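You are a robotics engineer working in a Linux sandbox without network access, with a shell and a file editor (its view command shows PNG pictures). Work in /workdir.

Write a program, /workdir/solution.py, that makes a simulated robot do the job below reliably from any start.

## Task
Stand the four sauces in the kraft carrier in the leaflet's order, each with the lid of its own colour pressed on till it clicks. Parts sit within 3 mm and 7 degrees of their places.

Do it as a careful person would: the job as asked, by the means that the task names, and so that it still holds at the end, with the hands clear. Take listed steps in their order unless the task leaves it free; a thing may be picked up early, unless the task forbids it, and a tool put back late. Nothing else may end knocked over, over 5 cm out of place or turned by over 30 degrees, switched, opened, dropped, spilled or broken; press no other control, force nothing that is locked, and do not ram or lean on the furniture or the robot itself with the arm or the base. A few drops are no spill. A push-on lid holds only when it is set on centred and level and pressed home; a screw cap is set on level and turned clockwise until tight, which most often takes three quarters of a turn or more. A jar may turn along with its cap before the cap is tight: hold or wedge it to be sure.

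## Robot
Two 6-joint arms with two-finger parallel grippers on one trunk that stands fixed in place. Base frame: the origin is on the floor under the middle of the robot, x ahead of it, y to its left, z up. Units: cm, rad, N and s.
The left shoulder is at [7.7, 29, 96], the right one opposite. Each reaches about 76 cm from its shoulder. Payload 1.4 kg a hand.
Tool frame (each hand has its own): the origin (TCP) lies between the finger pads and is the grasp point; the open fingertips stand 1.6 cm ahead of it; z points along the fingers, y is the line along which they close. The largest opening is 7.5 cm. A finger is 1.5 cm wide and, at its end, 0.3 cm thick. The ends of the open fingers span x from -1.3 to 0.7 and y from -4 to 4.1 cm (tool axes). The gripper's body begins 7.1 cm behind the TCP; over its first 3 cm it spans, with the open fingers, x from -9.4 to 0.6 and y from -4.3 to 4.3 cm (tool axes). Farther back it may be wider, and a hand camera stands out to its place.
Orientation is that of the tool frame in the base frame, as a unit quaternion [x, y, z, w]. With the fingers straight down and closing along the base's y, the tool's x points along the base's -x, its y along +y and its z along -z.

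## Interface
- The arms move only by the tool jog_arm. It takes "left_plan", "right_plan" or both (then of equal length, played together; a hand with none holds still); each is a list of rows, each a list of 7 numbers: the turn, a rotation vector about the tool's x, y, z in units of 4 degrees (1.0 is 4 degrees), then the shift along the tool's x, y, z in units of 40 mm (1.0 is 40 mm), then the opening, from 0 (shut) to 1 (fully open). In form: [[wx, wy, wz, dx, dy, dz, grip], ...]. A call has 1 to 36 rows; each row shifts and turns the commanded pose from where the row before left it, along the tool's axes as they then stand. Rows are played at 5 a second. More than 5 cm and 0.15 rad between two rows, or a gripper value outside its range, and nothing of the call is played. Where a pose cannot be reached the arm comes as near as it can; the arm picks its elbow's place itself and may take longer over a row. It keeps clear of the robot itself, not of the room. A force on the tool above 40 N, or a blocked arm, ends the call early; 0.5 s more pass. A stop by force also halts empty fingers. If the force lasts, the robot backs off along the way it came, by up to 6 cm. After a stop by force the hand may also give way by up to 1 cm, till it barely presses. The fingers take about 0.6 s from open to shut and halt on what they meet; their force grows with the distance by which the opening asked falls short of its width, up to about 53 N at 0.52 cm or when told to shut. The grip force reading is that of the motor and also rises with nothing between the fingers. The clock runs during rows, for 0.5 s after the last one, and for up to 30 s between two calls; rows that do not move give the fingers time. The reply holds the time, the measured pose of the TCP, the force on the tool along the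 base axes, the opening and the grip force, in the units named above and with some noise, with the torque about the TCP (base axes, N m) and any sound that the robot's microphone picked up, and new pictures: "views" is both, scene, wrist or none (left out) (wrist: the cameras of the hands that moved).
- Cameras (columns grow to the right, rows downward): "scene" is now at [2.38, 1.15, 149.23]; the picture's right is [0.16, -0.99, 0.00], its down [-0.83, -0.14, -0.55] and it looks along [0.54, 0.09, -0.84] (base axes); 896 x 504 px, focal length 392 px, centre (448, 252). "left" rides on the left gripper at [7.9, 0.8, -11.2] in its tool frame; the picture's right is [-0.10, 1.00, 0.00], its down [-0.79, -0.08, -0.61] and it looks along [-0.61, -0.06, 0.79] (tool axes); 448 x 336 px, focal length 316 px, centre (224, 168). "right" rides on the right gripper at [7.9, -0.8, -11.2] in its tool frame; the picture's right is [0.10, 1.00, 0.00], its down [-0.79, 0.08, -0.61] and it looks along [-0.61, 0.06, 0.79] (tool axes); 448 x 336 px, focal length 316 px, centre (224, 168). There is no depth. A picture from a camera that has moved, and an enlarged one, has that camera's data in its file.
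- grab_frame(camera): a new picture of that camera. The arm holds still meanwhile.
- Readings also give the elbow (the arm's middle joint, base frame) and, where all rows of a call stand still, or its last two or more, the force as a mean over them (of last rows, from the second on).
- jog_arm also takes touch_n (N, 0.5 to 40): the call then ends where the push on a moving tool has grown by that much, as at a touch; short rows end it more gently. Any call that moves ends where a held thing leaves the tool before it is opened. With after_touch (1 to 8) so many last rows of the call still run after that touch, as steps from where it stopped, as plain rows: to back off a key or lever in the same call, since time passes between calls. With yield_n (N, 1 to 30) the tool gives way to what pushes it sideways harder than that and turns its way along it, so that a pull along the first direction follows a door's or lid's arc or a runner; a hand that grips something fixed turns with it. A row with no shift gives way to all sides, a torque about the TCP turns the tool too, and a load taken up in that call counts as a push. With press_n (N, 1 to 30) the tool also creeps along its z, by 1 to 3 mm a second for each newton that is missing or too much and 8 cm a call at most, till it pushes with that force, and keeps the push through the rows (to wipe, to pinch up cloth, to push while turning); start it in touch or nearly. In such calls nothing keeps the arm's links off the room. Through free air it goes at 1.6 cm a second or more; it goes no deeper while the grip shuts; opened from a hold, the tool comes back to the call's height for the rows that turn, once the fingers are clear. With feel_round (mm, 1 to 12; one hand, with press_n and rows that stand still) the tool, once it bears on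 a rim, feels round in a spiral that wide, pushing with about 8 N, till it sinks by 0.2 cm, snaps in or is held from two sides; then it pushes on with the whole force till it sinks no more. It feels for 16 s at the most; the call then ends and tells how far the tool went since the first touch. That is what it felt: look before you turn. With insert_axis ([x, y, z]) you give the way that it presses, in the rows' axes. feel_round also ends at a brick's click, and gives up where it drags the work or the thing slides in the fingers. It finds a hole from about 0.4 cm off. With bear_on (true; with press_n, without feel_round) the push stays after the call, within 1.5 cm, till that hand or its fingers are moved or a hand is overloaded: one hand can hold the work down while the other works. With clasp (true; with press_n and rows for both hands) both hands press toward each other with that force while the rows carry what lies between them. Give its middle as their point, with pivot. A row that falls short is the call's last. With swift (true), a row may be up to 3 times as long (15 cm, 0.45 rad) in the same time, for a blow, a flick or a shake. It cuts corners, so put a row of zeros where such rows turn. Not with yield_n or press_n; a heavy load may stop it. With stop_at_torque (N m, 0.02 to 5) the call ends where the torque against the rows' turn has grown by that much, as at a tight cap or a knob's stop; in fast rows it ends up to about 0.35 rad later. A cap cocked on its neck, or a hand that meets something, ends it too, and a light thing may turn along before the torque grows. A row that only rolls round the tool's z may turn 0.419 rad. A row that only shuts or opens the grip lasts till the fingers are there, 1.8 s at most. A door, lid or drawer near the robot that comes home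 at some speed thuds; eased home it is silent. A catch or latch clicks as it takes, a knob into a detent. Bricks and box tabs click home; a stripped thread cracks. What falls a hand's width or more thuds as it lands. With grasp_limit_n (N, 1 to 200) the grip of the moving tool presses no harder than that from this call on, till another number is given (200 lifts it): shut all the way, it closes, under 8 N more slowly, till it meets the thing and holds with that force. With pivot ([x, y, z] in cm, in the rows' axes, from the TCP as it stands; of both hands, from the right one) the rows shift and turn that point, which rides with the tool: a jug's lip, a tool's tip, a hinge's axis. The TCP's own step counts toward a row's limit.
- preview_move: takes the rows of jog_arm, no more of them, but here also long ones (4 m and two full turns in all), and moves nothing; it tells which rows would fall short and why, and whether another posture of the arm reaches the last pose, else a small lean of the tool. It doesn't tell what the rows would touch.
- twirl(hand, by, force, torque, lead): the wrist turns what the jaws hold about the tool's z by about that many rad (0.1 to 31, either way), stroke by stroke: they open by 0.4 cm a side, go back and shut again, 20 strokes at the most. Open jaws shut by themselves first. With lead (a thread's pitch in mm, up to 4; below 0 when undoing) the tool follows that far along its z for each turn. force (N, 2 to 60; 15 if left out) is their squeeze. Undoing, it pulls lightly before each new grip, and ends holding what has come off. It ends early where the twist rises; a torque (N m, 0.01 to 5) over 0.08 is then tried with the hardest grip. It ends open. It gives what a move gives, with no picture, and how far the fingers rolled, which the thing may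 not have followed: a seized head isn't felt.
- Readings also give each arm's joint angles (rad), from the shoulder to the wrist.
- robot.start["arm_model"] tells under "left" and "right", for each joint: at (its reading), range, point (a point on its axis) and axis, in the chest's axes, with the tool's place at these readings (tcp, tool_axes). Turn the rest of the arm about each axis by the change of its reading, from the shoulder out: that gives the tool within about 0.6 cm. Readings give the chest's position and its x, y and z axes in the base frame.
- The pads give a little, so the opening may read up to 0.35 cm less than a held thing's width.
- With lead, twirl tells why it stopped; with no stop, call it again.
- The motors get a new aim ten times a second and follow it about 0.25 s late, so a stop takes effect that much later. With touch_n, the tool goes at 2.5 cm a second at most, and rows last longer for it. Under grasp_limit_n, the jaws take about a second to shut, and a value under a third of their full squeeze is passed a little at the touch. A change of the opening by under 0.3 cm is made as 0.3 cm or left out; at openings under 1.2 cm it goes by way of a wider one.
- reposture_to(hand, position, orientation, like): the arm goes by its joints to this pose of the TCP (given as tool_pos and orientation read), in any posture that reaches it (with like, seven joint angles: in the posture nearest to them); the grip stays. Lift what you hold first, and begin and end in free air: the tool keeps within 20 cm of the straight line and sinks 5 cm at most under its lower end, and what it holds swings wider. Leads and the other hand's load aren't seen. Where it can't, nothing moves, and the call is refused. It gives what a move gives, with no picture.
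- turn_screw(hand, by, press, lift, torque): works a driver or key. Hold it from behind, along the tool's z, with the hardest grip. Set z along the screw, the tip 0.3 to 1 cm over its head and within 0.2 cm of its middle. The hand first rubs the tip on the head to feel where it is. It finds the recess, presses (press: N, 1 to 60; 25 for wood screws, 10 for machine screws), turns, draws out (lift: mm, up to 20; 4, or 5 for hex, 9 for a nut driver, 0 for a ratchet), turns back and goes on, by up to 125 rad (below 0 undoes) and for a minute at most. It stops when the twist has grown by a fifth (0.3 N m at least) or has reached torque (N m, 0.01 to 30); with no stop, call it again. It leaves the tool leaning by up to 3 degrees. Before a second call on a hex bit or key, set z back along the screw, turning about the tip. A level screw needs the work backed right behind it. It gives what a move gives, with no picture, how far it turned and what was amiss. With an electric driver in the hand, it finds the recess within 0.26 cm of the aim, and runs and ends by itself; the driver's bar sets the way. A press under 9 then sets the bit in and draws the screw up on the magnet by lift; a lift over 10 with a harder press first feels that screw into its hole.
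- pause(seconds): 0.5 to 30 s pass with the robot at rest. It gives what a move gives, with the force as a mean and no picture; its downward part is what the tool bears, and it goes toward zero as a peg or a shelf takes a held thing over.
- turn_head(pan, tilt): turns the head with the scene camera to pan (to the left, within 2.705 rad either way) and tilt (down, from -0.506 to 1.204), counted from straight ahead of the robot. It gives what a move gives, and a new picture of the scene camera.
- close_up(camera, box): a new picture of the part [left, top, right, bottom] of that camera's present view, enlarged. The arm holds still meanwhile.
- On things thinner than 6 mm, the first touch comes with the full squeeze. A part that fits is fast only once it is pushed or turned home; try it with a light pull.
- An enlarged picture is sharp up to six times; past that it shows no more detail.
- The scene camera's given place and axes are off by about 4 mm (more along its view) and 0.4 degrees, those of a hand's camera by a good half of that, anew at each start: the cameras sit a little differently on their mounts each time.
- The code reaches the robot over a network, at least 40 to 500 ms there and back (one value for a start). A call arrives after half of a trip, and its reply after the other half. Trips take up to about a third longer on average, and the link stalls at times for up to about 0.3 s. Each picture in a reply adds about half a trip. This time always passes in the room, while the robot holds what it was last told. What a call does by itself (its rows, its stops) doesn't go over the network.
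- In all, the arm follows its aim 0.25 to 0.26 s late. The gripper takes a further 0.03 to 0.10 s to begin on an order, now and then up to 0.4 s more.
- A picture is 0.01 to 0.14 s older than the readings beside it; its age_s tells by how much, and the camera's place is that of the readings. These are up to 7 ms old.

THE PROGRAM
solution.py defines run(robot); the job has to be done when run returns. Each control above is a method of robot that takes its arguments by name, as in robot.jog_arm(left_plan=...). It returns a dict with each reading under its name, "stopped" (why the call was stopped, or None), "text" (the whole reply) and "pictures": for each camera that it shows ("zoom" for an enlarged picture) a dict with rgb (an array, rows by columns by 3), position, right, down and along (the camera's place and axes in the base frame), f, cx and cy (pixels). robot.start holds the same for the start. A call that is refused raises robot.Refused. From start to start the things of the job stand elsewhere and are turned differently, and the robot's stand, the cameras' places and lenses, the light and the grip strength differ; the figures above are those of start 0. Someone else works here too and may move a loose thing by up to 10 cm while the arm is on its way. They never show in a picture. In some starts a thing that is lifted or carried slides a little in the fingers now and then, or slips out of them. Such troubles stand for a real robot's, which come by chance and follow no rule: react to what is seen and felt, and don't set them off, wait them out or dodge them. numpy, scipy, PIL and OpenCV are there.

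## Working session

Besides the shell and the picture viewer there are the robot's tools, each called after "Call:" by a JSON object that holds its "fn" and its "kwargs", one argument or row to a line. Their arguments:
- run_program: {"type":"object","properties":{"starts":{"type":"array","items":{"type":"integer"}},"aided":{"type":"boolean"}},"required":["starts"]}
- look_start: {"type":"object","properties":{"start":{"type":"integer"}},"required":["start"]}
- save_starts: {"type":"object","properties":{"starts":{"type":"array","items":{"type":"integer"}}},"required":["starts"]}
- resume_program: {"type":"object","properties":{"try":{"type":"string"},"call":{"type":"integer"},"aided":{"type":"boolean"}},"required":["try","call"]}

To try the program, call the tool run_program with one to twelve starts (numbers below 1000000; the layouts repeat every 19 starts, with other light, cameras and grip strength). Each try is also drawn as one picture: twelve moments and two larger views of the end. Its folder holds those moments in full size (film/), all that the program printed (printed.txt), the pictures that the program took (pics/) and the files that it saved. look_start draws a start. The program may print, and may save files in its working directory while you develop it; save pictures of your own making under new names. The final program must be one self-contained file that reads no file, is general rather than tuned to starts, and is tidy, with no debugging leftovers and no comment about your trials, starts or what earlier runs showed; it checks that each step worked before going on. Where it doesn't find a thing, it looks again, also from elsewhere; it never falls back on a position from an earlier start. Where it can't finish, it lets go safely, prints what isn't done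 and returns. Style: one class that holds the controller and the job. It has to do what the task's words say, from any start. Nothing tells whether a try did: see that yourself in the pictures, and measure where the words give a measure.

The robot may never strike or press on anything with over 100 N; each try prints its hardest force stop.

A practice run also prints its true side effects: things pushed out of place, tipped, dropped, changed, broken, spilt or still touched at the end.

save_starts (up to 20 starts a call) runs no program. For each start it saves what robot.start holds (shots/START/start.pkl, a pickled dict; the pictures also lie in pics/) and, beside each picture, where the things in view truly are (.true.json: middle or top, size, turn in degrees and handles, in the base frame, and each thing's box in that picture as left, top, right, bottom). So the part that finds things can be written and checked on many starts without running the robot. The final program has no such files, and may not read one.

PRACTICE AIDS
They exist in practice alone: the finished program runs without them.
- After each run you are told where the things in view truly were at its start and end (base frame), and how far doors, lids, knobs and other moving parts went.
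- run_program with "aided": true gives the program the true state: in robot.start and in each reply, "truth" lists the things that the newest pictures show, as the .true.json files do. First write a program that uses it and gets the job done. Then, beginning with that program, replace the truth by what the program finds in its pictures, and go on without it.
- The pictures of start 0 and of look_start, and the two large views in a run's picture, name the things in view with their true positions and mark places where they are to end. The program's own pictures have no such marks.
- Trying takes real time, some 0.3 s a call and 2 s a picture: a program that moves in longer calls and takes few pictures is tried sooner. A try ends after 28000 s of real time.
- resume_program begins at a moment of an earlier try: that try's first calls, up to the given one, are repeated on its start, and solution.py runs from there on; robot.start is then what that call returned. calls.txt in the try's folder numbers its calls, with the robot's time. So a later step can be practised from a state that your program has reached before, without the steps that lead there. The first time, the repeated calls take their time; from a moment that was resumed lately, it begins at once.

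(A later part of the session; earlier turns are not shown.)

```bash
cd /workdir; cat dev/p2_vision.py dev/p3_survey.py dev/p4_arm.py
```

```text
# ---------------------------------------------------------------- pictures

def make_view(picture):
    """A picture with its camera; the colours are scaled so that the pale table reads 1."""
    rgb = picture["rgb"].astype(np.float32)
    pixels = rgb[::4, ::4].reshape(-1, 3)
    pixels = pixels[np.ptp(pixels, axis=1) < 0.3 * pixels.max(axis=1) + 1]
    level = pixels.mean(axis=1)
    low, high = np.percentile(level, [65, 92])
    white = np.median(pixels[(level >= low) & (level <= high)], axis=0) + 1
    axes = Rotation.from_matrix(np.c_[picture["right"], picture["down"], picture["along"]])
    return View(rgb / white, np.array(picture["position"], float), axes.as_matrix(), picture["f"],
                np.array([picture["cx"], picture["cy"]]) - 0.5, np.ones(rgb.shape[:2], np.uint8))


def project(view, points):
    local = (points - view.origin) @ view.axes
    return view.centre + view.f * local[..., :2] / np.maximum(local[..., 2:], 0.5)


def sample(image, pixels):
    """Values of an image at pixels given as an array [a, b, 2]; zero outside it."""
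    pixels = np.clip(pixels, -9, 9999).astype(np.float32)
    return cv2.remap(image, pixels, None, cv2.INTER_LINEAR)


def in_sight(view, points):
    return sample(view.free, project(view, points)[None])[0] > 0


def hidden(view, bodies, margin=0.2):
    """The view with convex bodies, each given by its corners, masked out."""
    free = view.free.copy()
    for corners in bodies:
        hull = cv2.convexHull(np.round(project(view, corners)).astype(np.int32))
        width = 2 * margin * view.f / np.linalg.norm(corners.mean(axis=0) - view.origin)
        cv2.fillConvexPoly(free, hull, 0)
        cv2.polylines(free, [hull], True, 0, int(width) + 1)
    return view._replace(free=free)


def likeness(rgb, colour):
    """How much each pixel has of a colour, from 0 to 1."""
    r, g, b = np.moveaxis(rgb, -1, 0)
    top = rgb.max(axis=-1) + 0.03
    if colour == "red":
        value = (r - np.maximum(g, b) - np.maximum(g - b, 0)) / top / 0.5
    elif colour == "yellow":
        value = ((np.minimum(r, g) - b - np.abs(r - 1.2 * g)) / top - 0.15) / 0.35
    elif colour == "green":
        value = (g - np.maximum(r, b)) / top / 0.3
    elif colour == "black":
        value = np.minimum((0.7 - top) / 0.35, (0.5 - np.ptp(rgb, axis=-1) / top) / 0.25)
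    else:
        value = np.minimum.reduce([((r - b) / top - 0.17) / 0.12, (0.8 - (r - b) / top) / 0.1,
                                   (g - b) / top / 0.1, (r - g) / top / 0.08])
    return np.clip(value, 0, 1).astype(np.float32)


# An outline is what a thing's edges look like from an eye given in the thing's own frame: points,
# their tangents (the thing lies to their left) and the tint that falls off across each edge.

def round_outline(kind, colour, offset=(0, 0, 0), count=72):
    radii, heights = np.array(EDGE_RINGS[kind]).T
    outward = compass(count)

    def outline(eye):
        eye = eye - offset
        scale = eye[2] / np.maximum(eye[2] - heights, 0.1)
        extent = np.outer(outward @ eye, 1 - scale) + radii * scale
        ring = extent.argmax(axis=1) if kind == "lid" else extent.argmin(axis=1)
        points = outward * radii[ring, None] + np.outer(heights[ring], UP) + offset
        return points, np.cross(UP, outward), np.tile(TINTS[colour], (count, 1))
    return outline


def carrier_outline(empty_pockets):
    corners = rectangle(CARRIER_HALF)

    def outline(eye):
        points, tangents = [], []
        for a, b in zip(corners, np.roll(corners, -1, axis=0)):
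            count = int(np.linalg.norm(b - a) / 0.4)
            along = (b - a) / np.linalg.norm(b - a)
            side = a + np.outer((np.arange(count) + 0.5) / count, b - a)
            faces_eye = (eye - a) @ np.cross(along, UP) > 0.15 * eye[2]
            for depth in (0, CARRIER_HEIGHT) if faces_eye else (0,):
                points.append(side - depth * UP)
                tangents.append(np.tile(along, (count, 1)))
        for k in empty_pockets:
            points.append(compass(32) * POCKET_RADIUS + [POCKETS[k], 0, 0])
            tangents.append(np.cross(compass(32), UP))
        points = np.vstack(points)
        return points, np.vstack(tangents), np.tile(TINTS["kraft"], (len(points), 1))
    return outline


def traced(view, outline, pose):
    """An outline's points, with their outward normals in the picture and their tints."""
    points, tangents, tints = outline(pose.R.T @ (view.origin - pose.p))
    points = placed(pose, points)
    step = project(view, points + 0.01 * tangents @ pose.R.T) - project(view, points)
    step /= np.linalg.norm(step, axis=1, keepdims=True) + 1e-9
    return points, np.c_[-step[:, 1], step[:, 0]], tints


def search(view, outline, pose, span, lifts=(0,), yaws=(0,), step=0.2):
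    """The pose, out of a grid round the given one, whose outline lies best on edges."""
    per_cm = view.f / np.linalg.norm(pose.p - view.origin)
    soft = cv2.GaussianBlur(view.rgb, (0, 0), max(0.5 * step * per_cm, 0.8))
    gain = max(0.5 * step * per_cm, 0.8) / 8 / (soft.mean(axis=2, keepdims=True) + 0.25)
    slopes = [cv2.Sobel(soft, -1, *order) * gain for order in ((1, 0), (0, 1))]
    ticks = np.arange(-span, span + 1e-6, step)
    shifts = np.array([(x, y, z) for z in lifts for x in ticks for y in ticks])
    best = (-np.inf, pose)
    for yaw in yaws:
        turned = Pose(pose.p, turn(yaw * UP) @ pose.R)
        points, normals, tints = (part[::2] for part in traced(view, outline, turned))
        pixels = project(view, points + shifts[:, None])
        fall = -sum(np.sum(sample(slope, pixels) * tints, axis=2) * normal
                    for slope, normal in zip(slopes, normals.T))
        free = sample(view.free, pixels)
        evidence = np.clip(fall / (np.abs(fall) + 0.05), -0.2, 1) * free
        scores = evidence.sum(axis=1) / (free.sum(axis=1) + 0.2 * len(points))
        scores -= 0.01 * np.linalg.norm(shifts, axis=1)
        if scores.max() > best[0]:
            best = (scores.max(), Pose(pose.p + shifts[scores.argmax()], turned.R))
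    return best[1]


def find_edges(view, pixels, normals, tints, reach):
    """Along each normal: how far off the tint falls most steeply, and whether that is an edge."""
    steps = np.arange(-np.ceil(reach) - 2, np.ceil(reach) + 2.1, 0.5)
    line = pixels[:, None] + steps[:, None] * normals[:, None]
    across = np.c_[-normals[:, 1], normals[:, 0]][:, None]
    rgb = sum(sample(view.rgb, line + k * across) for k in (-2, -1, 0, 1, 2)) / 5
    fall = -gaussian_filter1d(np.sum(rgb * tints[:, None], axis=2), 1.8, axis=1, order=1)
    merit = fall * sample(view.free, line) / (1 + (steps / (1.5 * reach)) ** 2)
    rows, k = np.arange(len(pixels)), merit[:, 4:-4].argmax(axis=1) + 4
    before, peak, after = fall[rows, k - 1], fall[rows, k], fall[rows, k + 1]
    fine = np.clip(0.5 * (before - after) / np.minimum(before - 2 * peak + after, -1e-9), -1, 1)
    sharp = (peak > 0.004 + 0.006 * rgb[rows, k].mean(axis=1)) & (peak >= np.maximum(before, after))
    return steps[k] + 0.5 * fine, sharp


def refine(view, outline, pose, expected, doubt, reaches=(0.4, 0.25, 0.15, 0.1)):
    """Fit a pose to the edges near its outline.

    The expected pose counts too, with a doubt given as (sideways, in height, in lean, in yaw).
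    The fit tells the share of the visible outline that lies on edges, and how much is visible.
    """
    firmness = 1 / np.repeat(doubt, [2, 1, 2, 1]) ** 2
    per_cm = view.f / np.linalg.norm(pose.p - view.origin)
    grain = max(0.025, 0.5 / per_cm)
    for reach in reaches:
        points, normals, tints = traced(view, outline, pose)
        seen = in_sight(view, points)
        if seen.sum() < 8:
            return Fit(pose, 0.0, 0.0)
        points, normals = points[seen], normals[seen]
        pixels = project(view, points)
        offsets, sharp = find_edges(view, pixels, normals, tints[seen], max(reach * per_cm, 1.5))
        edges, local = pixels + offsets[:, None] * normals, (points - pose.p) @ pose.R
        for width in np.geomspace(max(reach, grain), max(reach / 3, grain), 5):
            points = placed(pose, local)
            pixels = project(view, points)
            depth = (points - view.origin) @ view.axes[:, 2]
            miss = np.sum((pixels - edges) * normals, axis=1) * depth / view.f
            pull = np.c_[normals, -np.sum(normals * (pixels - view.centre), axis=1) / view.f]
            pull = pull @ view.axes.T
            jacobian = np.c_[pull, np.cross(points - pose.p, pull)]
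            weighted = jacobian.T * sharp / (1 + (miss / width) ** 2) ** 2 * 0.3 / grain ** 2
            off = np.r_[pose.p - expected.p, turn_vector(pose.R @ expected.R.T)]
            change = -np.linalg.solve(weighted @ jacobian + np.diag(firmness),
                                      weighted @ miss + firmness * off)
            pose = Pose(pose.p + change[:3], turn(change[3:]) @ pose.R)
    return Fit(pose, np.mean(sharp & (np.abs(miss) < 2 * grain)), seen.mean())


def colour_of(view, kind, pose):
    """The colour of a cup's sauce or of a lid's top, or None."""
    top = EDGE_RINGS[kind][0 if kind == "cup" else -1][1]
    points = placed(pose, np.vstack([compass(24) * r for r in (0.6, 1.2, 1.7)]) + top * UP)
    points = points[in_sight(view, points)]
    if len(points) < 6:
        return None
    rgb = sample(view.rgb, project(view, points)[None])[0]
    amounts = {colour: np.percentile(likeness(rgb, colour), 75) for colour in COLOURS}
    amounts["black"] *= 0.6
    colour = max(amounts, key=amounts.get)
    return colour if amounts[colour] > 0.2 else None


# ---------------------------------------------------------------- the table from the head camera

CELL = 0.25
TABLE_X, TABLE_Y = np.arange(8, 76, CELL), np.arange(-62, 54, CELL)


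def from_above(view, height):
    """The work area at a height, as a map with rows along x and columns along y."""
    x, y = np.meshgrid(TABLE_X, TABLE_Y, indexing="ij")
    return sample(view.rgb, project(view, np.dstack([x, y, np.full_like(x, height)])))


def stencil(half, yaw=0.0):
    """The coordinates of the cells round a point, in axes turned by yaw."""
    ticks = np.arange(-half, half + CELL / 2, CELL)
    x, y = np.meshgrid(ticks, ticks, indexing="ij")
    return x * np.cos(yaw) + y * np.sin(yaw), y * np.cos(yaw) - x * np.sin(yaw)


def contrast(image, inside, outside):
    return cv2.filter2D(image, -1, (inside / inside.sum() - outside / outside.sum()))


def peaks(scores, least, height, most=6):
    rows, columns = np.nonzero((scores == maximum_filter(scores, 13)) & (scores > least))
    order = np.argsort(-scores[rows, columns])[:most]
    return [np.array([TABLE_X[rows[k]], TABLE_Y[columns[k]], height]) for k in order]


def spot_carrier(view, table):
    """The carrier's rough pose: a kraft bar of its size with no kraft round it."""
    kraft = likeness(from_above(view, table + CARRIER_HEIGHT - 0.5), "kraft")
    best = (0.3, None)
    for yaw in np.arange(0, 180, 6) * DEG:
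        x, y = stencil(16, yaw)
        beyond = np.maximum(np.abs(x) - CARRIER_HALF[0], np.abs(y) - CARRIER_HALF[1])
        solid = (beyond < 0) & (np.hypot(x[..., None] - POCKETS, y[..., None]).min(axis=2) > 2.2)
        scores = contrast(kraft, solid, (beyond > 0.6) & (beyond < 2.5))
        if scores.max() > best[0]:
            best = (scores.max(), upright(peaks(scores, 0, table + CARRIER_HEIGHT)[0], yaw))
    return best[1]


def spot_rounds(view, table):
    """Every upright cup and lid in a view, as (kind, colour, fit)."""
    above = from_above(view, table + 2.3)
    radius = np.hypot(*stencil(4))
    heights = {"cup": table + TRAY_FLOOR + CUP_HEIGHT, "lid": table + TRAY_FLOOR}
    found = []
    for colour in COLOURS:
        scores = contrast(likeness(above, colour), radius < 1.9, (radius > 2.8) & (radius < 3.6))
        for spot in peaks(scores, 0.35, table + 2.3):
            fits = []
            for kind, height in heights.items():
                middle = height + np.mean([z for _, z in EDGE_RINGS[kind]])
                ray = (spot - view.origin) * (middle - view.origin[2]) / (spot[2] - view.origin[2])
                guess = upright([*(view.origin + ray)[:2], height])
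                fit = refine(view, round_outline(kind, colour), guess, guess,
                             (2.0, 0.3, 0.3 * DEG, 1.0), (0.8, 0.5, 0.25, 0.15))
                fits.append((kind, colour, fit))
            kind, _, fit = max(fits, key=lambda item: item[2].share)
            if fit.share > 0.5 and fit.seen > 0.6 and colour_of(view, kind, fit.pose) == colour:
                found.append((kind, colour, fit))
    return found


def spot_tray(view, table, contents):
    """The pose of the square tray round some things: its four rims all have to show."""
    grey = cv2.GaussianBlur(np.log(from_above(view, table + TRAY_RIM).mean(axis=2) + 0.1),
                            (0, 0), 0.7)
    slopes = np.array([cv2.Sobel(grey, -1, 0, 1), cv2.Sobel(grey, -1, 1, 0)]) / 8
    middle = np.median(contents, axis=0)
    ticks = np.arange(-4, 4.1, CELL)
    centres = np.array([(x, y) for x in ticks for y in ticks]) + middle[:2]
    best = (-1, None)
    for yaw in np.arange(0, 90, 2) * DEG:
        sides = []
        for outward in compass(4)[:, :2] @ turn(yaw * UP)[:2, :2].T:
            along = np.array([-outward[1], outward[0]])
            across = np.abs(np.tensordot(outward, slopes, 1))
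            edge = across / (across + 2 * np.abs(np.tensordot(along, slopes, 1)) + 0.03)
            rim = (TRAY_HALF - 0.2) * outward + np.outer(np.linspace(-7.5, 7.5, 24), along)
            cells = (centres[:, None] + rim - [TABLE_X[0], TABLE_Y[0]]) / CELL
            edge = cv2.blur(edge.astype(np.float32), (3, 3))
            sides.append(sample(edge, cells[..., ::-1]).mean(axis=1))
        scores = np.prod(sides, axis=0)
        if scores.max() > best[0]:
            best = (scores.max(), upright([*centres[scores.argmax()], table], yaw))
    return best[1]


def spot_table_edge(view, table, inside):
    """The x of the table's near edge, going from x = inside toward the dark floor."""
    strip = from_above(view, table)[:, np.abs(TABLE_Y) < 14].max(axis=2)
    level = gaussian_filter1d(np.median(strip, axis=1), 2)
    top = np.median(level[(TABLE_X > inside - 2) & (TABLE_X < inside + 10)])
    dark = TABLE_X[(level < 0.55 * top) & (TABLE_X < inside)]
    return min(dark.max() + 2.0, inside) if len(dark) else inside


def read_order(view):
    """The colours, left to right, of the largest even row of four discs on the leaflet."""
    maps = {colour: likeness(view.rgb, colour) for colour in COLOURS}
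    discs = {}
    for colour in ("red", "green"):
        _, _, boxes, middles = cv2.connectedComponentsWithStats((maps[colour] > 0.5).view(np.uint8))
        discs[colour] = [(middle, w) for (_, _, w, h, area), middle in zip(boxes[1:], middles[1:])
                         if w > 6 and 0.6 < h / w < 1.3 and area > 0.6 * w * h]
    spots = np.vstack([compass(8)[:, :2] * r for r in (0.12, 0.25)])
    best = (0, None)
    for (red, width), (green, other) in itertools.product(discs["red"], discs["green"]):
        for order in itertools.permutations(COLOURS):
            pitch = (green - red) / (order.index("green") - order.index("red"))
            if not (1.05 < pitch[0] / width < 1.6 and abs(pitch[1]) < 0.4 * pitch[0]
                    and 0.75 < other / width < 1.33):
                continue
            match = min(sample(maps[colour], (red + (k - order.index("red")) * pitch
                                              + width * spots)[None]).mean()
                        for k, colour in enumerate(order))
            if match > 0.45 and match * width > best[0]:
                best = (match * width, order)
    return best[1]


# ---------------------------------------------------------------- the arm's model

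JOINTS = [0, 1, 3, 4, 5, 6]
Chain = namedtuple("Chain", "rest low high points axes tool")


def make_chain(start, hand):
    model = start["arm_model"][hand]
    chest = Pose(np.array(start["chest position"]), np.array(start["chest axes"]).T)
    rest, limits, points, axes = (np.array(model[key])[JOINTS]
                                  for key in ("at", "range", "point", "axis"))
    axes = axes / np.linalg.norm(axes, axis=1, keepdims=True)
    tool = Pose(np.array(model["tcp"]),
                Rotation.from_matrix(np.array(model["tool_axes"]).T).as_matrix())
    margin = np.array([0.1, 0.1, 0.25, 0.12, 0.15, 0.12])
    return Chain(rest, limits[:, 0] + margin, limits[:, 1] - margin, placed(chest, points),
                 axes @ chest.R.T, composed(chest, tool))


def forward(chain, angles):
    """The tool's pose, and how it moves and turns with each joint."""
    link, points, axes = upright([0, 0, 0]), [], []
    for point, axis, angle in zip(chain.points, chain.axes, angles - chain.rest):
        point, axis = placed(link, point), link.R @ axis
        R = turn(axis * angle)
        link = Pose(R @ (link.p - point) + point, R @ link.R)
        points.append(point)
        axes.append(axis)
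    tool = composed(link, chain.tool)
    return tool, np.vstack([np.cross(axes, tool.p - points).T, np.transpose(axes)])


def inverse(chain, goal, angles):
    """Joint angles near the given ones that put the tool at the goal, or None."""
    scale = np.array([1, 1, 1, 20, 20, 20])
    for _ in range(30):
        tool, jacobian = forward(chain, angles)
        miss = np.r_[goal.p - tool.p, turn_vector(goal.R @ tool.R.T)] * scale
        if np.linalg.norm(miss) < 0.002:
            return angles
        jacobian = jacobian * scale[:, None]
        change = np.linalg.solve(jacobian.T @ jacobian + 0.3 * np.eye(6), jacobian.T @ miss)
        angles = angles + change * min(1, 0.3 / np.abs(change).max())
        angles[2] = max(angles[2], 0.1)
    return None


def tool_axes(heading, lean):
    """Fingers down and closing level, their tips leaning toward the heading, away from the camera."""
    return turn(heading * UP) @ turn([0, np.pi - lean, 0])
```

```bash
cd /workdir; cat dev/p5_job.py dev/dev_tail.py dev/e5.py dev/sheet.py
```

```text
# ---------------------------------------------------------------- the job

HANDS = ("left", "right")
SIDE = {"left": 1, "right": -1}
HAND_FOR = {"cup": "left", "lid": "right"}
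FRICTION = np.array([0.008, 0.033, 0.013, 0.021, 0.017, 0.016])
BACKLASH = np.array([0.0034, 0.002, 0.001, 0.001, 0.0027, 0.002])
STIFFNESS = np.array([80.0, 80.0, 80.0, 10.0, 10.0, 10.0]) * 100


class Mishap(Exception):
    """A step did not go as it should."""


class SauceJob:
    def __init__(self, robot):
        self.robot, self.state = robot, robot.start
        self.chain = {hand: make_chain(robot.start, hand) for hand in HANDS}
        self.mount = {}
        for hand in HANDS:
            view = make_view(robot.start["pictures"][hand])
            self.mount[hand] = relative(self.reading(hand), Pose(view.origin, view.axes))
        self.aim = {hand: self.reading(hand) for hand in HANDS}
        self.links = {hand: self.motors(hand) for hand in HANDS}
        self.misreading = {hand: np.zeros(6) for hand in HANDS}
        self.lead = {hand: np.array([-FRICTION, FRICTION]) for hand in HANDS}
        self.opening = {hand: FULL_OPENING for hand in HANDS}
        self.held = {hand: None for hand in HANDS}
        self.table, self.order, self.carrier = TABLE_HEIGHT, None, None
        self.things, self.seated = {}, {}

    # ------------------------------------------------------------ readings

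    def call(self, control, **arguments):
        reply = getattr(self.robot, control)(**arguments)
        if "left_tool_pos" in reply:
            self.state = reply
            for hand in HANDS:
                motors = self.motors(hand)
                self.links[hand] = np.clip(self.links[hand], motors - BACKLASH, motors + BACKLASH)
        return reply

    def reading(self, hand):
        return Pose(np.array(self.state[hand + "_tool_pos"]),
                    Rotation.from_quat(self.state[hand + "_orientation"]).as_matrix())

    def motors(self, hand):
        angles = np.array(self.state[hand + "_joint angles"])[JOINTS]
        tool, jacobian = forward(self.chain[hand], angles)
        return angles + np.linalg.pinv(jacobian[:3]) @ (self.reading(hand).p - tool.p)

    def angles(self, hand):
        return self.links[hand] + self.misreading[hand]

    def tool(self, hand):
        """The tool's true pose, as far as the pictures have shown it."""
        return forward(self.chain[hand], self.angles(hand))[0]

    def width(self, hand):
        return self.state[hand + "_grip_width"]

    # ------------------------------------------------------------ moving

    def play(self, hand, commands, rests=1, **options):
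        """Send joint commands as rows of the tool's motion."""
        grip, rows = self.opening[hand] / FULL_OPENING, []
        for angles in commands:
            aim, goal = self.aim[hand], forward(self.chain[hand], angles)[0]
            spin, shift = turn_vector(aim.R.T @ goal.R), goal.p - aim.p
            count = int(max(np.linalg.norm(spin) / 0.14, np.linalg.norm(shift) / 4.8)) + 1
            for k in range(count):
                axes = aim.R @ turn(spin * k / count)
                rows.append([*(spin / count / (4 * DEG)), *(shift @ axes / count / 4), grip])
            self.aim[hand] = goal
        rows = np.array(rows + [[0] * 6 + [grip]] * rests).tolist()
        for k in range(0, len(rows), 36):
            reply = self.call("jog_arm", **{hand + "_plan": rows[k:k + 36]}, **options)
            if reply["stopped"] or "out of reach" in reply["text"]:
                self.aim[hand] = self.reading(hand)
                raise Mishap(reply["stopped"] or "the arm fell short")
        return reply

    def command(self, hand):
        return inverse(self.chain[hand], self.aim[hand], self.motors(hand))

    def drive(self, hand, path, learn=True, **options):
        """Lead the joints along a path of true angles.

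        A joint only moves once its command is ahead of it by its friction and backlash, so each
        command leads by that much. The leads are learnt from where the joints come to rest.
        """
        low, high = self.lead[hand] + [-BACKLASH, BACKLASH]
        links, start = self.links[hand], self.links[hand]
        lead, commands = np.clip(self.command(hand) - links, low, high), []
        for angles in path:
            step = angles - self.misreading[hand] - links
            lead = np.clip(lead + step * (high - low) / 0.003, low, high)
            if not commands:
                commands.append(links + lead)
            links = links + step
            commands.append(links + lead)
        reply = self.play(hand, commands, **options)
        if learn:
            lag = commands[-1] - self.motors(hand)
            for row, limit in enumerate((low, high)):
                moved = (lead == limit) & (np.abs(self.links[hand] - start) > 0.002)
                self.lead[hand][row] += 0.35 * moved * (lag - self.lead[hand][row])
        return reply

    def move(self, hand, *goals, speed=14.0, **options):
        """Move the tool through poses along straight lines."""
        pose, angles, path = self.tool(hand), self.angles(hand), []
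        for goal in goals:
            spin, shift = turn_vector(goal.R @ pose.R.T), goal.p - pose.p
            seconds = max(np.linalg.norm(shift) / speed, np.linalg.norm(spin) / 0.45)
            for part in (1 - np.cos(np.linspace(0, np.pi, int(5 * seconds) + 3)[1:])) / 2:
                between = Pose(pose.p + part * shift, turn(part * spin) @ pose.R)
                angles = inverse(self.chain[hand], between, angles)
                if angles is None:
                    raise Mishap("a pose is out of reach")
                path.append(angles)
            pose = goal
        return self.drive(hand, path, **options)

    def nudge(self, hand, point, goal, tolerance):
        """Bring a point of the tool over a goal with the wrist, whose joints move most finely."""
        for _ in range(5):
            tool, jacobian = forward(self.chain[hand], self.angles(hand))
            miss = (goal - placed(tool, point))[:2]
            if np.linalg.norm(miss) < tolerance:
                break
            levers = jacobian[:3, 3:5] + np.cross(jacobian[3:, 3:5].T, tool.R @ point).T
            change = np.zeros(6)
            change[3:5] = np.clip(np.linalg.solve(levers[:2], miss), -0.04, 0.04)
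            self.drive(hand, [self.angles(hand) + change * part for part in (0.5, 1)])

    def grip(self, hand, opening, force=None):
        self.opening[hand] = opening
        return self.play(hand, [], rests=4, **({"grasp_limit_n": force} if force else {}))

    def park(self, hand):
        tool, side = self.tool(hand), SIDE[hand]
        heading = yaw_of(-tool.R[:, 0])
        clear = Pose(np.r_[tool.p[:2], max(tool.p[2], self.table + 12)], tool.R)
        self.move(hand, clear, Pose(np.array([25.0, 40 * side, self.table + 23]),
                                    tool_axes(0, 0)), speed=18)

    def reaches(self, hand, goal):
        chain = self.chain[hand]
        guess = np.r_[yaw_of(goal.p - chain.points[0]) * chain.axes[0, 2], 0.6, 1.4, 0.9, 1.57, 0]
        angles = inverse(chain, goal, guess)
        return (angles is not None and np.all(angles - self.misreading[hand] > chain.low)
                and np.all(angles - self.misreading[hand] < chain.high))

    # ------------------------------------------------------------ looking

    def head_view(self, low, high):
        """An enlarged view of the head camera on a box of space."""
        pixels = project(self.head, np.array(list(itertools.product(*zip(low, high)))))
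        size = self.head.rgb.shape[1::-1]
        box = np.clip([pixels.min(axis=0), pixels.max(axis=0)], 0, size).astype(int)
        reply = self.call("close_up", camera="scene", box=box.ravel().tolist())
        return make_view(reply["pictures"]["zoom"])

    def hand_view(self, hand, zoom_on=None, zoom=1.6):
        """A view of a hand's camera from where it truly is, with the hand masked out."""
        tool = self.tool(hand)
        camera = composed(tool, self.mount[hand])
        if zoom_on is None:
            picture = self.call("grab_frame", camera=hand)["pictures"][hand]
        else:
            whole = make_view(self.robot.start["pictures"][hand])
            size = np.array(whole.rgb.shape[1::-1])
            middle = project(whole._replace(origin=camera.p, axes=camera.R), zoom_on)
            corner = np.clip(middle - size / zoom / 2, 0, size - size / zoom)
            box = np.r_[corner, corner + size / zoom].astype(int).tolist()
            picture = self.call("close_up", camera=hand, box=box)["pictures"]["zoom"]
        view = make_view(picture)._replace(origin=camera.p, axes=camera.R)
        inner = np.array([0, self.width(hand) / 2, 0])
        finger = np.vstack([FINGER + inner, FINGER * [1, 0, 1] + inner])
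        parts = [placed(tool, part) for part in (finger, finger * [1, -1, 1], PALM)]
        return hidden(view, parts, 0.15)

    def take_bearings(self, hand, view, seen, known):
        """Correct the tool's pose so that a thing it sees lies where it is known to."""
        spin = known.R @ seen.R.T
        tool = self.tool(hand)
        angles = inverse(self.chain[hand], Pose(known.p + spin @ (tool.p - seen.p), spin @ tool.R),
                         self.angles(hand))
        if angles is None:
            raise Mishap("the picture does not agree with the arm's readings")
        self.misreading[hand] = angles - self.links[hand]
        return view._replace(origin=known.p + spin @ (view.origin - seen.p), axes=spin @ view.axes)

    def survey(self):
        reply = self.call("turn_head", pan=0.0, tilt=0.95)
        self.head = make_view(reply["pictures"]["scene"])
        self.order = read_order(self.head_view([72, -22, self.table], [90, 32, self.table + 26]))
        rough = spot_carrier(self.head, self.table)
        view = self.head_view(rough.p - [15, 15, 2], rough.p + [15, 15, 2])
        outline = carrier_outline(range(4))
        rough = search(view, outline, rough, 1.0, yaws=np.array([-3, 0, 3]) * DEG)
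        fit = refine(view, outline, rough, rough, (2, 1.5, 0.1 * DEG, 0.2), (0.6, 0.4, 0.2, 0.1))
        yaw = yaw_of(fit.pose.R[:, 0])
        self.carrier = upright(fit.pose.p, yaw + np.pi * (np.sin(yaw) > 0))
        self.table = self.carrier.p[2] - CARRIER_HEIGHT
        for y in ((-8, 48), (-56, 0)):
            view = self.head_view([22, y[0], self.table], [68, y[1], self.table + 4])
            for kind, colour, fit in spot_rounds(view, self.table):
                self.things[kind, colour] = upright(fit.pose.p)

    def sight_round(self, hand, kind, colour, span=0.6, zoom=True):
        known = self.things[kind, colour]
        view = self.hand_view(hand, known.p if zoom else None)
        outline = round_outline(kind, colour)
        rough = search(view, outline, known, span, (-span / 3, 0, span / 3))
        fit = refine(view, outline, rough, known, (3, 2, 4 * DEG if span > 1 else 1 * DEG, 0.001))
        self.note("round", view, outline, fit, known)
        if fit.share < 0.5 or colour_of(view, kind, fit.pose) != colour:
            raise Mishap(f"the {colour} {kind} is not where it was")
        self.take_bearings(hand, view, fit.pose, known)

    def sight_held(self, hand, view):
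        kind, colour, grasp = self.held[hand]
        known = composed(self.tool(hand), grasp)
        outline = round_outline(kind, colour)
        rough = search(view, outline, known, 0.4, (-0.4, -0.2, 0, 0.2))
        fit = refine(view, outline, rough, known, (0.5, 0.5, 3 * DEG, 0.001))
        self.note("held", view, outline, fit, known)
        if fit.share < 0.4:
            raise Mishap(f"the {colour} {kind} is not in the fingers")
        self.held[hand] = kind, colour, relative(self.tool(hand), fit.pose)
        return hidden(view, [body_points(kind, fit.pose)], 0.1)

    def seat(self, kind, pocket):
        height = CUP_STANDS_OUT - LID_SINKS * (kind == "lid")
        return composed(self.carrier, upright([POCKETS[pocket], 0, height]))

    def sight_carrier(self, hand, view, span=0.4):
        bodies = [body_points(kind, self.seat(kind, k)) for k, kind in self.seated.items()]
        outline = carrier_outline([k for k in range(4) if k not in self.seated])
        clear = hidden(view, bodies)
        wide = span > 1
        rough = search(clear, outline, self.carrier, span, (-span / 3, 0, span / 3),
                       np.array([-3, 0, 3] if wide else [0]) * DEG)
        fit = refine(clear, outline, rough, self.carrier,
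                     (2, 2, 4 * DEG, 5 * DEG) if wide else (0.3, 0.3, 1 * DEG, 2 * DEG))
        self.note("carrier", clear, outline, fit, self.carrier)
        if fit.share < 0.4:
            raise Mishap("the carrier is not where it was")
        return self.take_bearings(hand, view, fit.pose, self.carrier)

    def note(self, *details):
        pass

    # ------------------------------------------------------------ handling

    def heading_to(self, hand, point):
        return yaw_of(point - self.chain[hand].points[0])

    def pick(self, hand, kind, colour, lean, force):
        thing = self.things[kind, colour]
        R = tool_axes(self.heading_to(hand, thing.p), lean)
        tips = -1.3 if kind == "cup" else 0.0
        at = lambda rise: Pose(thing.p + (tips + rise + 0.65 * np.sin(lean)) * UP
                               - R @ [0.05, 0, 1.6], R)
        self.opening[hand] = FULL_OPENING
        tool = self.tool(hand)
        high = Pose(np.r_[tool.p[:2], max(tool.p[2], self.table + 11)], tool.R)
        self.move(hand, high, at(9 if kind == "cup" else 9), at(6), rests=2)
        self.sight_round(hand, kind, colour, 2.0, zoom=False)
        self.move(hand, at(2.2), speed=8, rests=2)
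        self.sight_round(hand, kind, colour)
        self.move(hand, at(0), speed=4, rests=2)
        self.sight_round(hand, kind, colour)
        self.held[hand] = kind, colour, relative(self.tool(hand), thing)
        print("in hand", self.held[hand][2].p, "wanted", relative(at(0), thing).p)
        self.grip(hand, 0, force)
        self.sight_held(hand, self.hand_view(hand, thing.p))
        self.move(hand, at(7), speed=8, rests=2)

    def over_seat(self, hand, seat, R, rise):
        return Pose(seat.p + rise * UP - R @ self.held[hand][2].p, R)

    def look_to_place(self, hand, seat, span=0.4):
        view = self.hand_view(hand, seat.p if span < 1 else None, 1.4)
        view = self.sight_held(hand, view)
        return self.sight_carrier(hand, view, span)

    def place_cup(self, hand, pocket, lean):
        seat = self.seat("cup", pocket)
        R = tool_axes(self.heading_to(hand, seat.p), lean)
        self.move(hand, self.over_seat(hand, seat, R, 7), rests=2)
        self.look_to_place(hand, seat, 2.0)
        self.move(hand, self.over_seat(hand, seat, R, 2.5), speed=6, rests=2)
        self.look_to_place(hand, seat)
        self.nudge(hand, self.held[hand][2].p, seat.p, 0.07)
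        self.move(hand, self.over_seat(hand, seat, R, -0.2), speed=2.5, rests=2, learn=False)
        self.look_to_place(hand, seat)
        print("cup off", placed(self.tool(hand), self.held[hand][2].p) - seat.p)
        rise = self.over_seat(hand, seat, R, 7)
        self.grip(hand, 6.2)
        self.held[hand], self.seated[pocket] = None, "cup"
        self.move(hand, rise, speed=8, rests=2)
        self.hand_view(hand)

    def place_lid(self, hand, pocket, lean, error=(0, 0)):
        seat = self.seat("lid", pocket)
        R = tool_axes(self.heading_to(hand, seat.p), lean)
        colour = self.held[hand][1]
        self.move(hand, self.over_seat(hand, seat, R, 6), rests=2)
        self.look_to_place(hand, seat, 2.0)
        for rise in (3.0, 1.5):
            self.move(hand, self.over_seat(hand, seat, R, rise), speed=5, rests=2)
            view = self.look_to_place(hand, seat)
            cup, outline = self.seat("cup", pocket), round_outline("cup", colour)
            fit = refine(view, outline, cup, cup, (0.2, 0.03, 0.5 * DEG, 0.001))
            self.note("cup", view, outline, fit, cup)
            seat = Pose(np.r_[fit.pose.p[:2] + error, seat.p[2]], seat.R)
        self.nudge(hand, self.held[hand][2].p, seat.p, 0.05)
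        self.move(hand, self.over_seat(hand, seat, R, 0.2), speed=2, rests=2, learn=False)
        self.look_to_place(hand, seat)
        print("lid off", placed(self.tool(hand), self.held[hand][2].p) - seat.p)
        self.press(hand, seat)
        self.look_to_place(hand, seat)
        print("lid off", placed(self.tool(hand), self.held[hand][2].p) - seat.p)
        rise = self.over_seat(hand, seat, R, 7)
        self.grip(hand, 6.4)
        self.held[hand], self.seated[pocket] = None, "lid"
        self.move(hand, rise, speed=8, rests=2)
        self.hand_view(hand)

    def press(self, hand, seat):
        start = self.command(hand)
        jacobian = forward(self.chain[hand], self.angles(hand))[1]
        give = -jacobian[2] / STIFFNESS
        done = 0
        for force in (3, 6, 9, 12, 16, 20, 24, 28):
            reply = self.play(hand, [start + give * f for f in np.linspace(done, force, 3)[1:]])
            done = force
            print("press", force, reply[hand + "_ft_force"],
                  placed(self.tool(hand), self.held[hand][2].p) - seat.p)
            if "click" in reply["text"]:
                break
        self.play(hand, [start + give * f for f in np.linspace(done, 0, 4)[1:]])


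# ---------------------------------------------------------------- dev harness
import pickle, traceback
np.set_printoptions(precision=2, suppress=True, linewidth=170)
STD = {'stopped', 'text', 'truth', 'pictures', 'time', 'chest position', 'chest axes', 'head pan, tilt'}
class Dev(SauceJob):
    def __init__(self, robot):
        self.log = []; self.T = {t['name']: t for t in robot.start.get('truth') or []}; self.n = 0; self.k = 0; self.sheet = []
        super().__init__(robot)
    def call(self, control, **a):
        r = super().call(control, **a); self.n += 1
        for t in r.get('truth') or []: self.T[t['name']] = t
        ex = {k: v for k, v in r.items() if k not in STD and not k.startswith(('left_', 'right_')) and 'joints allow' not in k and 'times; it' not in k}
        if ex or r.get('stopped'): print('  !!', self.n, control, r.get('stopped'), ex)
        self.log.append((control, a, r))
        return r
    def drive(self, hand, path, **o):
        r = super().drive(hand, path, **o)
        if VERBOSE: print(f'   drive {self.n}', 'dq', np.round(1000 * (self.angles(hand) - path[-1])).astype(int), 'dp', self.tool(hand).p - forward(self.chain[hand], path[-1])[0].p)
        return r
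    def note(self, what, view, outline, fit, known):
        self.k += 1
        print(f' [{self.k}] {what} c{self.n} share {fit.share:.2f} seen {fit.seen:.2f} dp', fit.pose.p - known.p, 'dw', turn_vector(fit.pose.R @ known.R.T) / DEG)
        im = np.clip(view.rgb * 190, 0, 255).astype(np.uint8)
        im[cv2.morphologyEx(view.free, cv2.MORPH_GRADIENT, np.ones((2, 2))) > 0] = (60, 60, 255)
        P = traced(view, outline, fit.pose)[0]
        for u in project(view, P[in_sight(view, P)]): cv2.circle(im, tuple(np.round(u).astype(int).tolist()), 1, (0, 255, 255), -1)
        cv2.putText(im, f'{self.k} {what} {fit.share:.2f}', (4, 16), 0, 0.55, (255, 0, 255), 2)
        cv2.imwrite(f'fit{self.k:03d}.jpg', im[..., ::-1])
    def true(self, *words):
        for n, t in self.T.items():
            if all(w in n for w in words): print('   TRUE', n, t['centre'], 'yaw', t['yaw'], 'tilt', t['tilt'], t['foot_top_z'])
    def save(self): pickle.dump((self.robot.start, self.log), open('log.pkl', 'wb'))
VERBOSE = True
def run(robot):
    j = Dev(robot)
    try:
        for h in HANDS: j.park(h)
        j.survey()
        print(j.order, j.table, j.carrier.p, {k: v.p for k, v in j.things.items()})
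        k = int(np.argmin([j.seat('cup', k).p[0] for k in range(4)]))
        j.pick('left', 'cup', 'yellow', 12 * DEG, 8); j.true('yellow', 'portion')
        j.place_cup('left', k, 12 * DEG); j.true('yellow', 'portion'); j.true('carrier')
        j.park('left')
        j.pick('right', 'lid', 'yellow', 12 * DEG, 15); j.true('yellow', 'lid')
        j.place_lid('right', k, 12 * DEG); j.true('yellow'); j.true('carrier')
    except Exception: traceback.print_exc(file=__import__('sys').stdout)
    j.save()
import sys,glob
from PIL import Image
run=sys.argv[1];ids=[]
for a in sys.argv[2:]:
    ids+=range(int(a.split('-')[0]),int(a.split('-')[-1])+1)
ims=[Image.open(f'/workdir/runs/{run}/fit{k:03d}.jpg').resize((448,336)) for k in ids if glob.glob(f'/workdir/runs/{run}/fit{k:03d}.jpg')]
n=min(4,len(ims));W=Image.new('RGB',(448*n,336*((len(ims)+n-1)//n)))
for k,i in enumerate(ims):W.paste(i,((k%n)*448,(k//n)*336))
W.save('/workdir/pics/a.png')
```

```bash
cd /workdir; cat runs/008_start6/printed.txt | cut -c1-200; ls runs/008_start6; python3 dev/sheet.py 008_start6 13-24
```

```text
   drive 1 dq [  3 -12   4   6   1   4] dp [-0.22 -0.16  0.18]
   drive 2 dq [  3 -16   4   1  -5   4] dp [-0.09  0.22  0.22]
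('red', 'yellow', 'green', 'black') 76.05330764432728 [46.61 -6.91 78.05] {('cup', 'red'): array([48.8 , 13.66, 79.86]), ('cup', 'yellow'): array([40.84, 13.7 , 79.86]), ('cup', 'green'): array([51.37
   drive 8 dq [ -1   6   8 -12   0   3] dp [-0.01  0.05 -0.4 ]
  !! 9 grab_frame None {'taken': ''}
 [1] round c9 share 0.92 seen 1.00 dp [-0.11 -0.03  0.03] dw [ 1.   -1.27  0.  ]
   drive 10 dq [ -4  12 -13   7  -7   4] dp [ 0.13 -0.05 -0.15]
 [2] round c11 share 0.93 seen 1.00 dp [-0.03 -0.1   0.06] dw [-0.4  0.4 -0. ]
   drive 12 dq [ 0  5  4 -8  3 -4] dp [-0.03  0.07 -0.27]
 [3] round c13 share 0.88 seen 1.00 dp [-0.04 -0.04 -0.02] dw [-0.1  -0.07  0.  ]
in hand [-0.29 -0.11  0.23] wanted [-0.19  0.    0.46]
 [4] held c15 share 0.87 seen 0.72 dp [ 0.01 -0.1   0.11] dw [ 0.8  -1.19  0.  ]
   drive 16 dq [-1  3 12  5 -1  2] dp [-0.49  0.23 -0.41]
   TRUE yellow mustard sauce portion [40.3, 13.9, 85.0] yaw -89.0 tilt 1 [83.2, 86.7]
   drive 17 dq [ 2 -4 13 -5 -1  1] dp [-0.24  0.06 -0.18]
  !! 18 grab_frame None {'taken': ''}
 [5] held c18 share 0.90 seen 0.69 dp [ 0.19 -0.15 -0.2 ] dw [-0.5  0.4  0. ]
 [6] carrier c18 share 0.66 seen 0.38 dp [-0.07  0.08  1.12] dw [-1.69 -0.76 -0.26]
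   drive 19 dq [ -1  18 -13   8   2  -2] dp [ 0.02  0.07 -0.49]
 [7] held c20 share 0.94 seen 0.72 dp [ 0.06 -0.07 -0.09] dw [-0.81 -0.23  0.  ]
 [8] carrier c20 share 0.47 seen 0.38 dp [-0.01  0.1   0.07] dw [-0.07  0.09  0.12]
   drive 21 dq [-1  0  5  4 -3 -2] dp [-0.19  0.18 -0.11]
   drive 22 dq [ 0 -1  3 -9 -1  0] dp [ 0.09 -0.09 -0.03]
   drive 23 dq [ 0  0  4  4  1 -2] dp [-0.14  0.17 -0.09]
   drive 24 dq [ 0 -1  1  6  1  0] dp [-0.09  0.12  0.02]
   drive 25 dq [-1  0  0  6  1  0] dp [-0.07  0.14  0.  ]
   drive 26 dq [  0  -4 -12   5  -2   2] dp [ 0.22 -0.25  0.46]
 [9] held c27 share 0.68 seen 0.65 dp [-0.57  0.72  0.3 ] dw [-1.3  -1.85 -0.  ]
 [10] carrier c27 share 0.49 seen 0.31 dp [ 0.06  0.06 -0.15] dw [-0.1  -0.09 -0.27]
cup off [-0.41  0.36  0.73]
   drive 29 dq [ -2  -4  12 -11  -1  -3] dp [ 0.05  0.07 -0.14]
  !! 30 grab_frame None {'taken': ''}
   TRUE yellow mustard sauce portion [38.0, -3.7, 78.6] yaw -115.0 tilt 30 [75.6, 81.6]
   TRUE kraft cup carrier [46.7, -6.6, 77.0] yaw 161.0 tilt 0 [76.0, 78.0]
   drive 31 dq [ 2 16 -1  2 -1 -2] dp [ 0.05 -0.05 -0.28]
   drive 32 dq [ 1 12 -3 -6  6  7] dp [ 0.11 -0.05 -0.38]
  !! 33 grab_frame None {'taken': ''}
 [11] round c33 share 0.78 seen 1.00 dp [ 0.32 -0.57  0.06] dw [-2.61 -2.47  0.  ]
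   drive 34 dq [-1  5 -7  3  1 -3] dp [ 0.09 -0.12 -0.01]
 [12] round c35 share 0.82 seen 1.00 dp [ 0.17 -0.06  0.  ] dw [-0.2   0.08  0.  ]
   drive 36 dq [ 4  4 -8  5  4  5] dp [0.16 0.1  0.02]
 [13] round c37 share 0.90 seen 1.00 dp [ 0.06 -0.01 -0.09] dw [-0.29 -0.12  0.  ]
in hand [ 0.17 -0.12  1.83] wanted [0.08 0.   1.73]
 [14] held c39 share 0.96 seen 0.76 dp [-0.03 -0.09  0.09] dw [0.19 0.48 0.  ]
   drive 40 dq [ 2 11  3 10  2 -2] dp [-0.43  0.15 -0.49]
   TRUE yellow sauce lid [45.7, -38.7, 83.1] yaw -98.0 tilt 1 [82.5, 83.6]
   drive 41 dq [ 2  0 17 -2  1 -4] dp [-0.41 -0.26 -0.41]
  !! 42 grab_frame None {'taken': ''}
 [15] held c42 share 0.71 seen 0.76 dp [ 0.02  0.03 -0.04] dw [ 0.33 -0.45 -0.  ]
 [16] carrier c42 share 0.71 seen 0.76 dp [-0.28  1.49 -0.04] dw [0.48 1.16 2.64]
   drive 43 dq [-1  0 -1 -6  2 -4] dp [0.2  0.04 0.03]
 [17] held c44 share 0.58 seen 0.76 dp [-0.02 -0.02  0.03] dw [0.09 0.46 0.  ]
 [18] carrier c44 share 0.77 seen 0.40 dp [0.02 0.13 0.16] dw [ 0.27  0.13 -0.16]
 [19] cup c44 share 0.06 seen 0.47 dp [-0.   -0.02 -0.  ] dw [-0.   -0.01  0.  ]
   drive 45 dq [ 1  3  3 -3  3 -1] dp [-0.04 -0.06 -0.19]
 [20] held c46 share 0.78 seen 0.76 dp [-0.01 -0.01  0.01] dw [-0.26 -0.    0.  ]
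 [21] carrier c46 share 0.75 seen 0.36 dp [ 0.02  0.06 -0.  ] dw [ 0.05 -0.1   0.1 ]
 [22] cup c46 share 0.00 seen 0.00 dp [0. 0. 0.] dw [0. 0. 0.]
   drive 47 dq [ 0  0  4 -2 -2  0] dp [-0.1  -0.04 -0.1 ]
   drive 48 dq [ 1  1  0  4 -2  2] dp [-0.13 -0.02 -0.03]
   drive 49 dq [ 0  0  0  3 -3  0] dp [-0.08  0.   -0.  ]
   drive 50 dq [ 0  1  0  2 -3  0] dp [-0.09  0.   -0.03]
   drive 51 dq [ 0  0  0  0 -3  0] dp [-0.05  0.02 -0.01]
   drive 52 dq [ 2  4  3 -2  2  2] dp [-0.12 -0.04 -0.21]
 [23] held c53 share 0.98 seen 0.76 dp [-0.01 -0.    0.01] dw [-0.27 -0.07  0.  ]
 [24] carrier c53 share 0.76 seen 0.33 dp [-0.06  0.04 -0.03] dw [ 0.   -0.08  0.02]
lid off [-0.07 -0.09  0.04]
press 3 [-1.0, -1.4, 5.6] [-0.09 -0.11 -0.05]
press 6 [-1.1, -1.8, 9.0] [-0.11 -0.11 -0.1 ]
press 9 [0.3, 0.8, 11.8] [-0.13 -0.12 -0.17]
press 12 [-0.1, -1.4, 14.1] [-0.15 -0.14 -0.25]
  !! 58 jog_arm None {'heard': 'snap'}
press 16 [-1.2, -2.1, 18.9] [-0.19 -0.16 -0.39]
press 20 [1.5, 1.4, 21.8] [-0.27 -0.24 -0.5 ]
press 24 [0.3, 1.5, 19.8] [-0.4  -0.3  -1.43]
press 28 [1.8, 0.6, 24.0] [-0.57 -0.39 -1.58]
 [25] held c63 share 0.98 seen 0.67 dp [0.12 0.1  0.92] dw [ 1.31 -1.11  0.  ]
 [26] carrier c63 share 0.66 seen 0.28 dp [-0.36 -0.02 -0.02] dw [0.09 0.03 0.13]
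lid off [ 0.18 -0.08 -0.31]
   drive 65 dq [-2  4  0 -2 -1 -2] dp [ 0.03 -0.04 -0.16]
  !! 66 grab_frame None {'taken': ''}
   TRUE yellow mustard sauce portion [37.6, -3.2, 78.0] yaw -113.0 tilt 0 [76.3, 79.7]
   TRUE yellow sauce lid [37.6, -3.2, 79.4] yaw -41.0 tilt 0 [78.9, 79.9]
   TRUE kraft cup carrier [46.3, -6.2, 77.0] yaw 161.0 tilt 0 [76.0, 78.0]
calls.txt
film
film.png
fit001.jpg
fit002.jpg
fit003.jpg
fit004.jpg
fit005.jpg
fit006.jpg
fit007.jpg
fit008.jpg
fit009.jpg
fit010.jpg
fit011.jpg
fit012.jpg
fit013.jpg
fit014.jpg
fit015.jpg
fit016.jpg
fit017.jpg
fit018.jpg
fit019.jpg
fit020.jpg
fit021.jpg
fit022.jpg
fit023.jpg
fit024.jpg
fit025.jpg
fit026.jpg
log.pkl
pics
printed.txt
solution.py
```

View /workdir/pics/a.png

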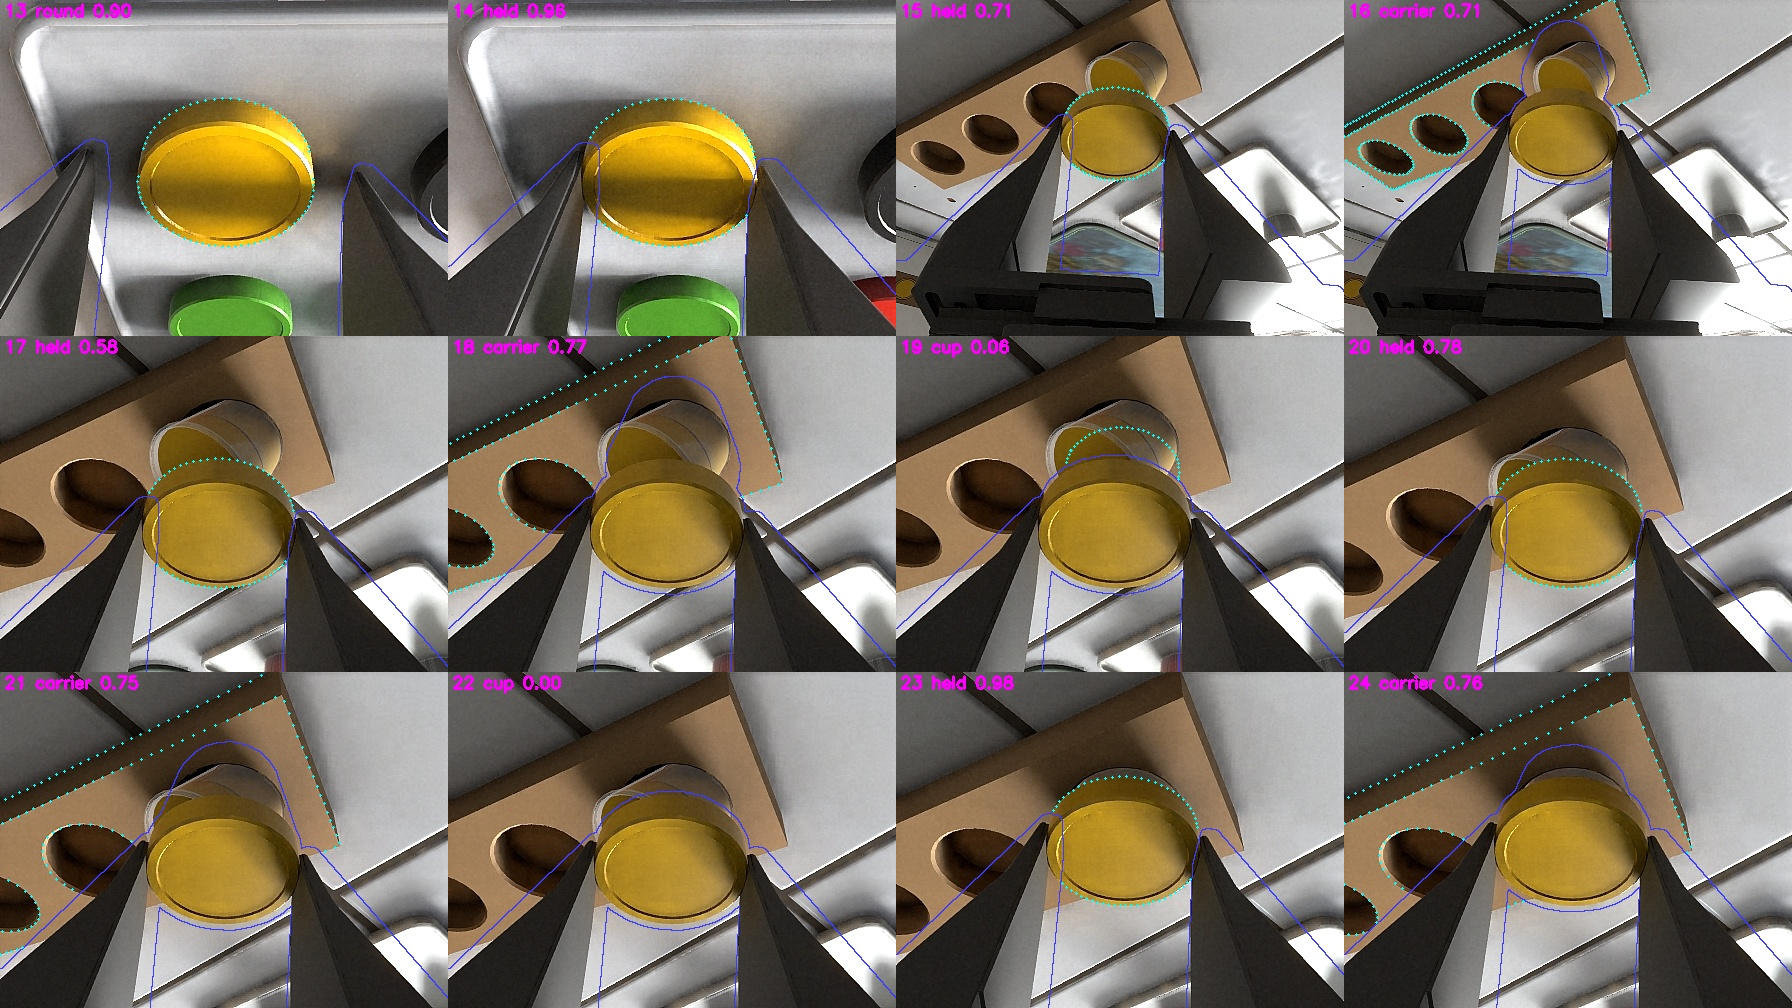

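```bash
cd /workdir; python3 dev/sheet.py 008_start6 1-12; ls runs/008_start6/pics
```

```text
000_left.json
000_left.png
000_right.json
000_right.png
000_scene.json
000_scene.png
003_scene.json
003_scene.png
004_zoom.json
004_zoom.png
005_zoom.json
005_zoom.png
006_zoom.json
006_zoom.png
007_zoom.json
007_zoom.png
010_left.json
010_left.png
012_zoom.json
012_zoom.png
014_zoom.json
014_zoom.png
017_zoom.json
017_zoom.png
021_left.json
021_left.png
023_zoom.json
023_zoom.png
032_zoom.json
032_zoom.png
035_left.json
035_left.png
039_right.json
039_right.png
042_zoom.json
042_zoom.png
044_zoom.json
044_zoom.png
047_zoom.json
047_zoom.png
051_right.json
051_right.png
053_zoom.json
053_zoom.png
055_zoom.json
055_zoom.png
064_zoom.json
064_zoom.png
076_zoom.json
076_zoom.png
080_right.json
080_right.png
```

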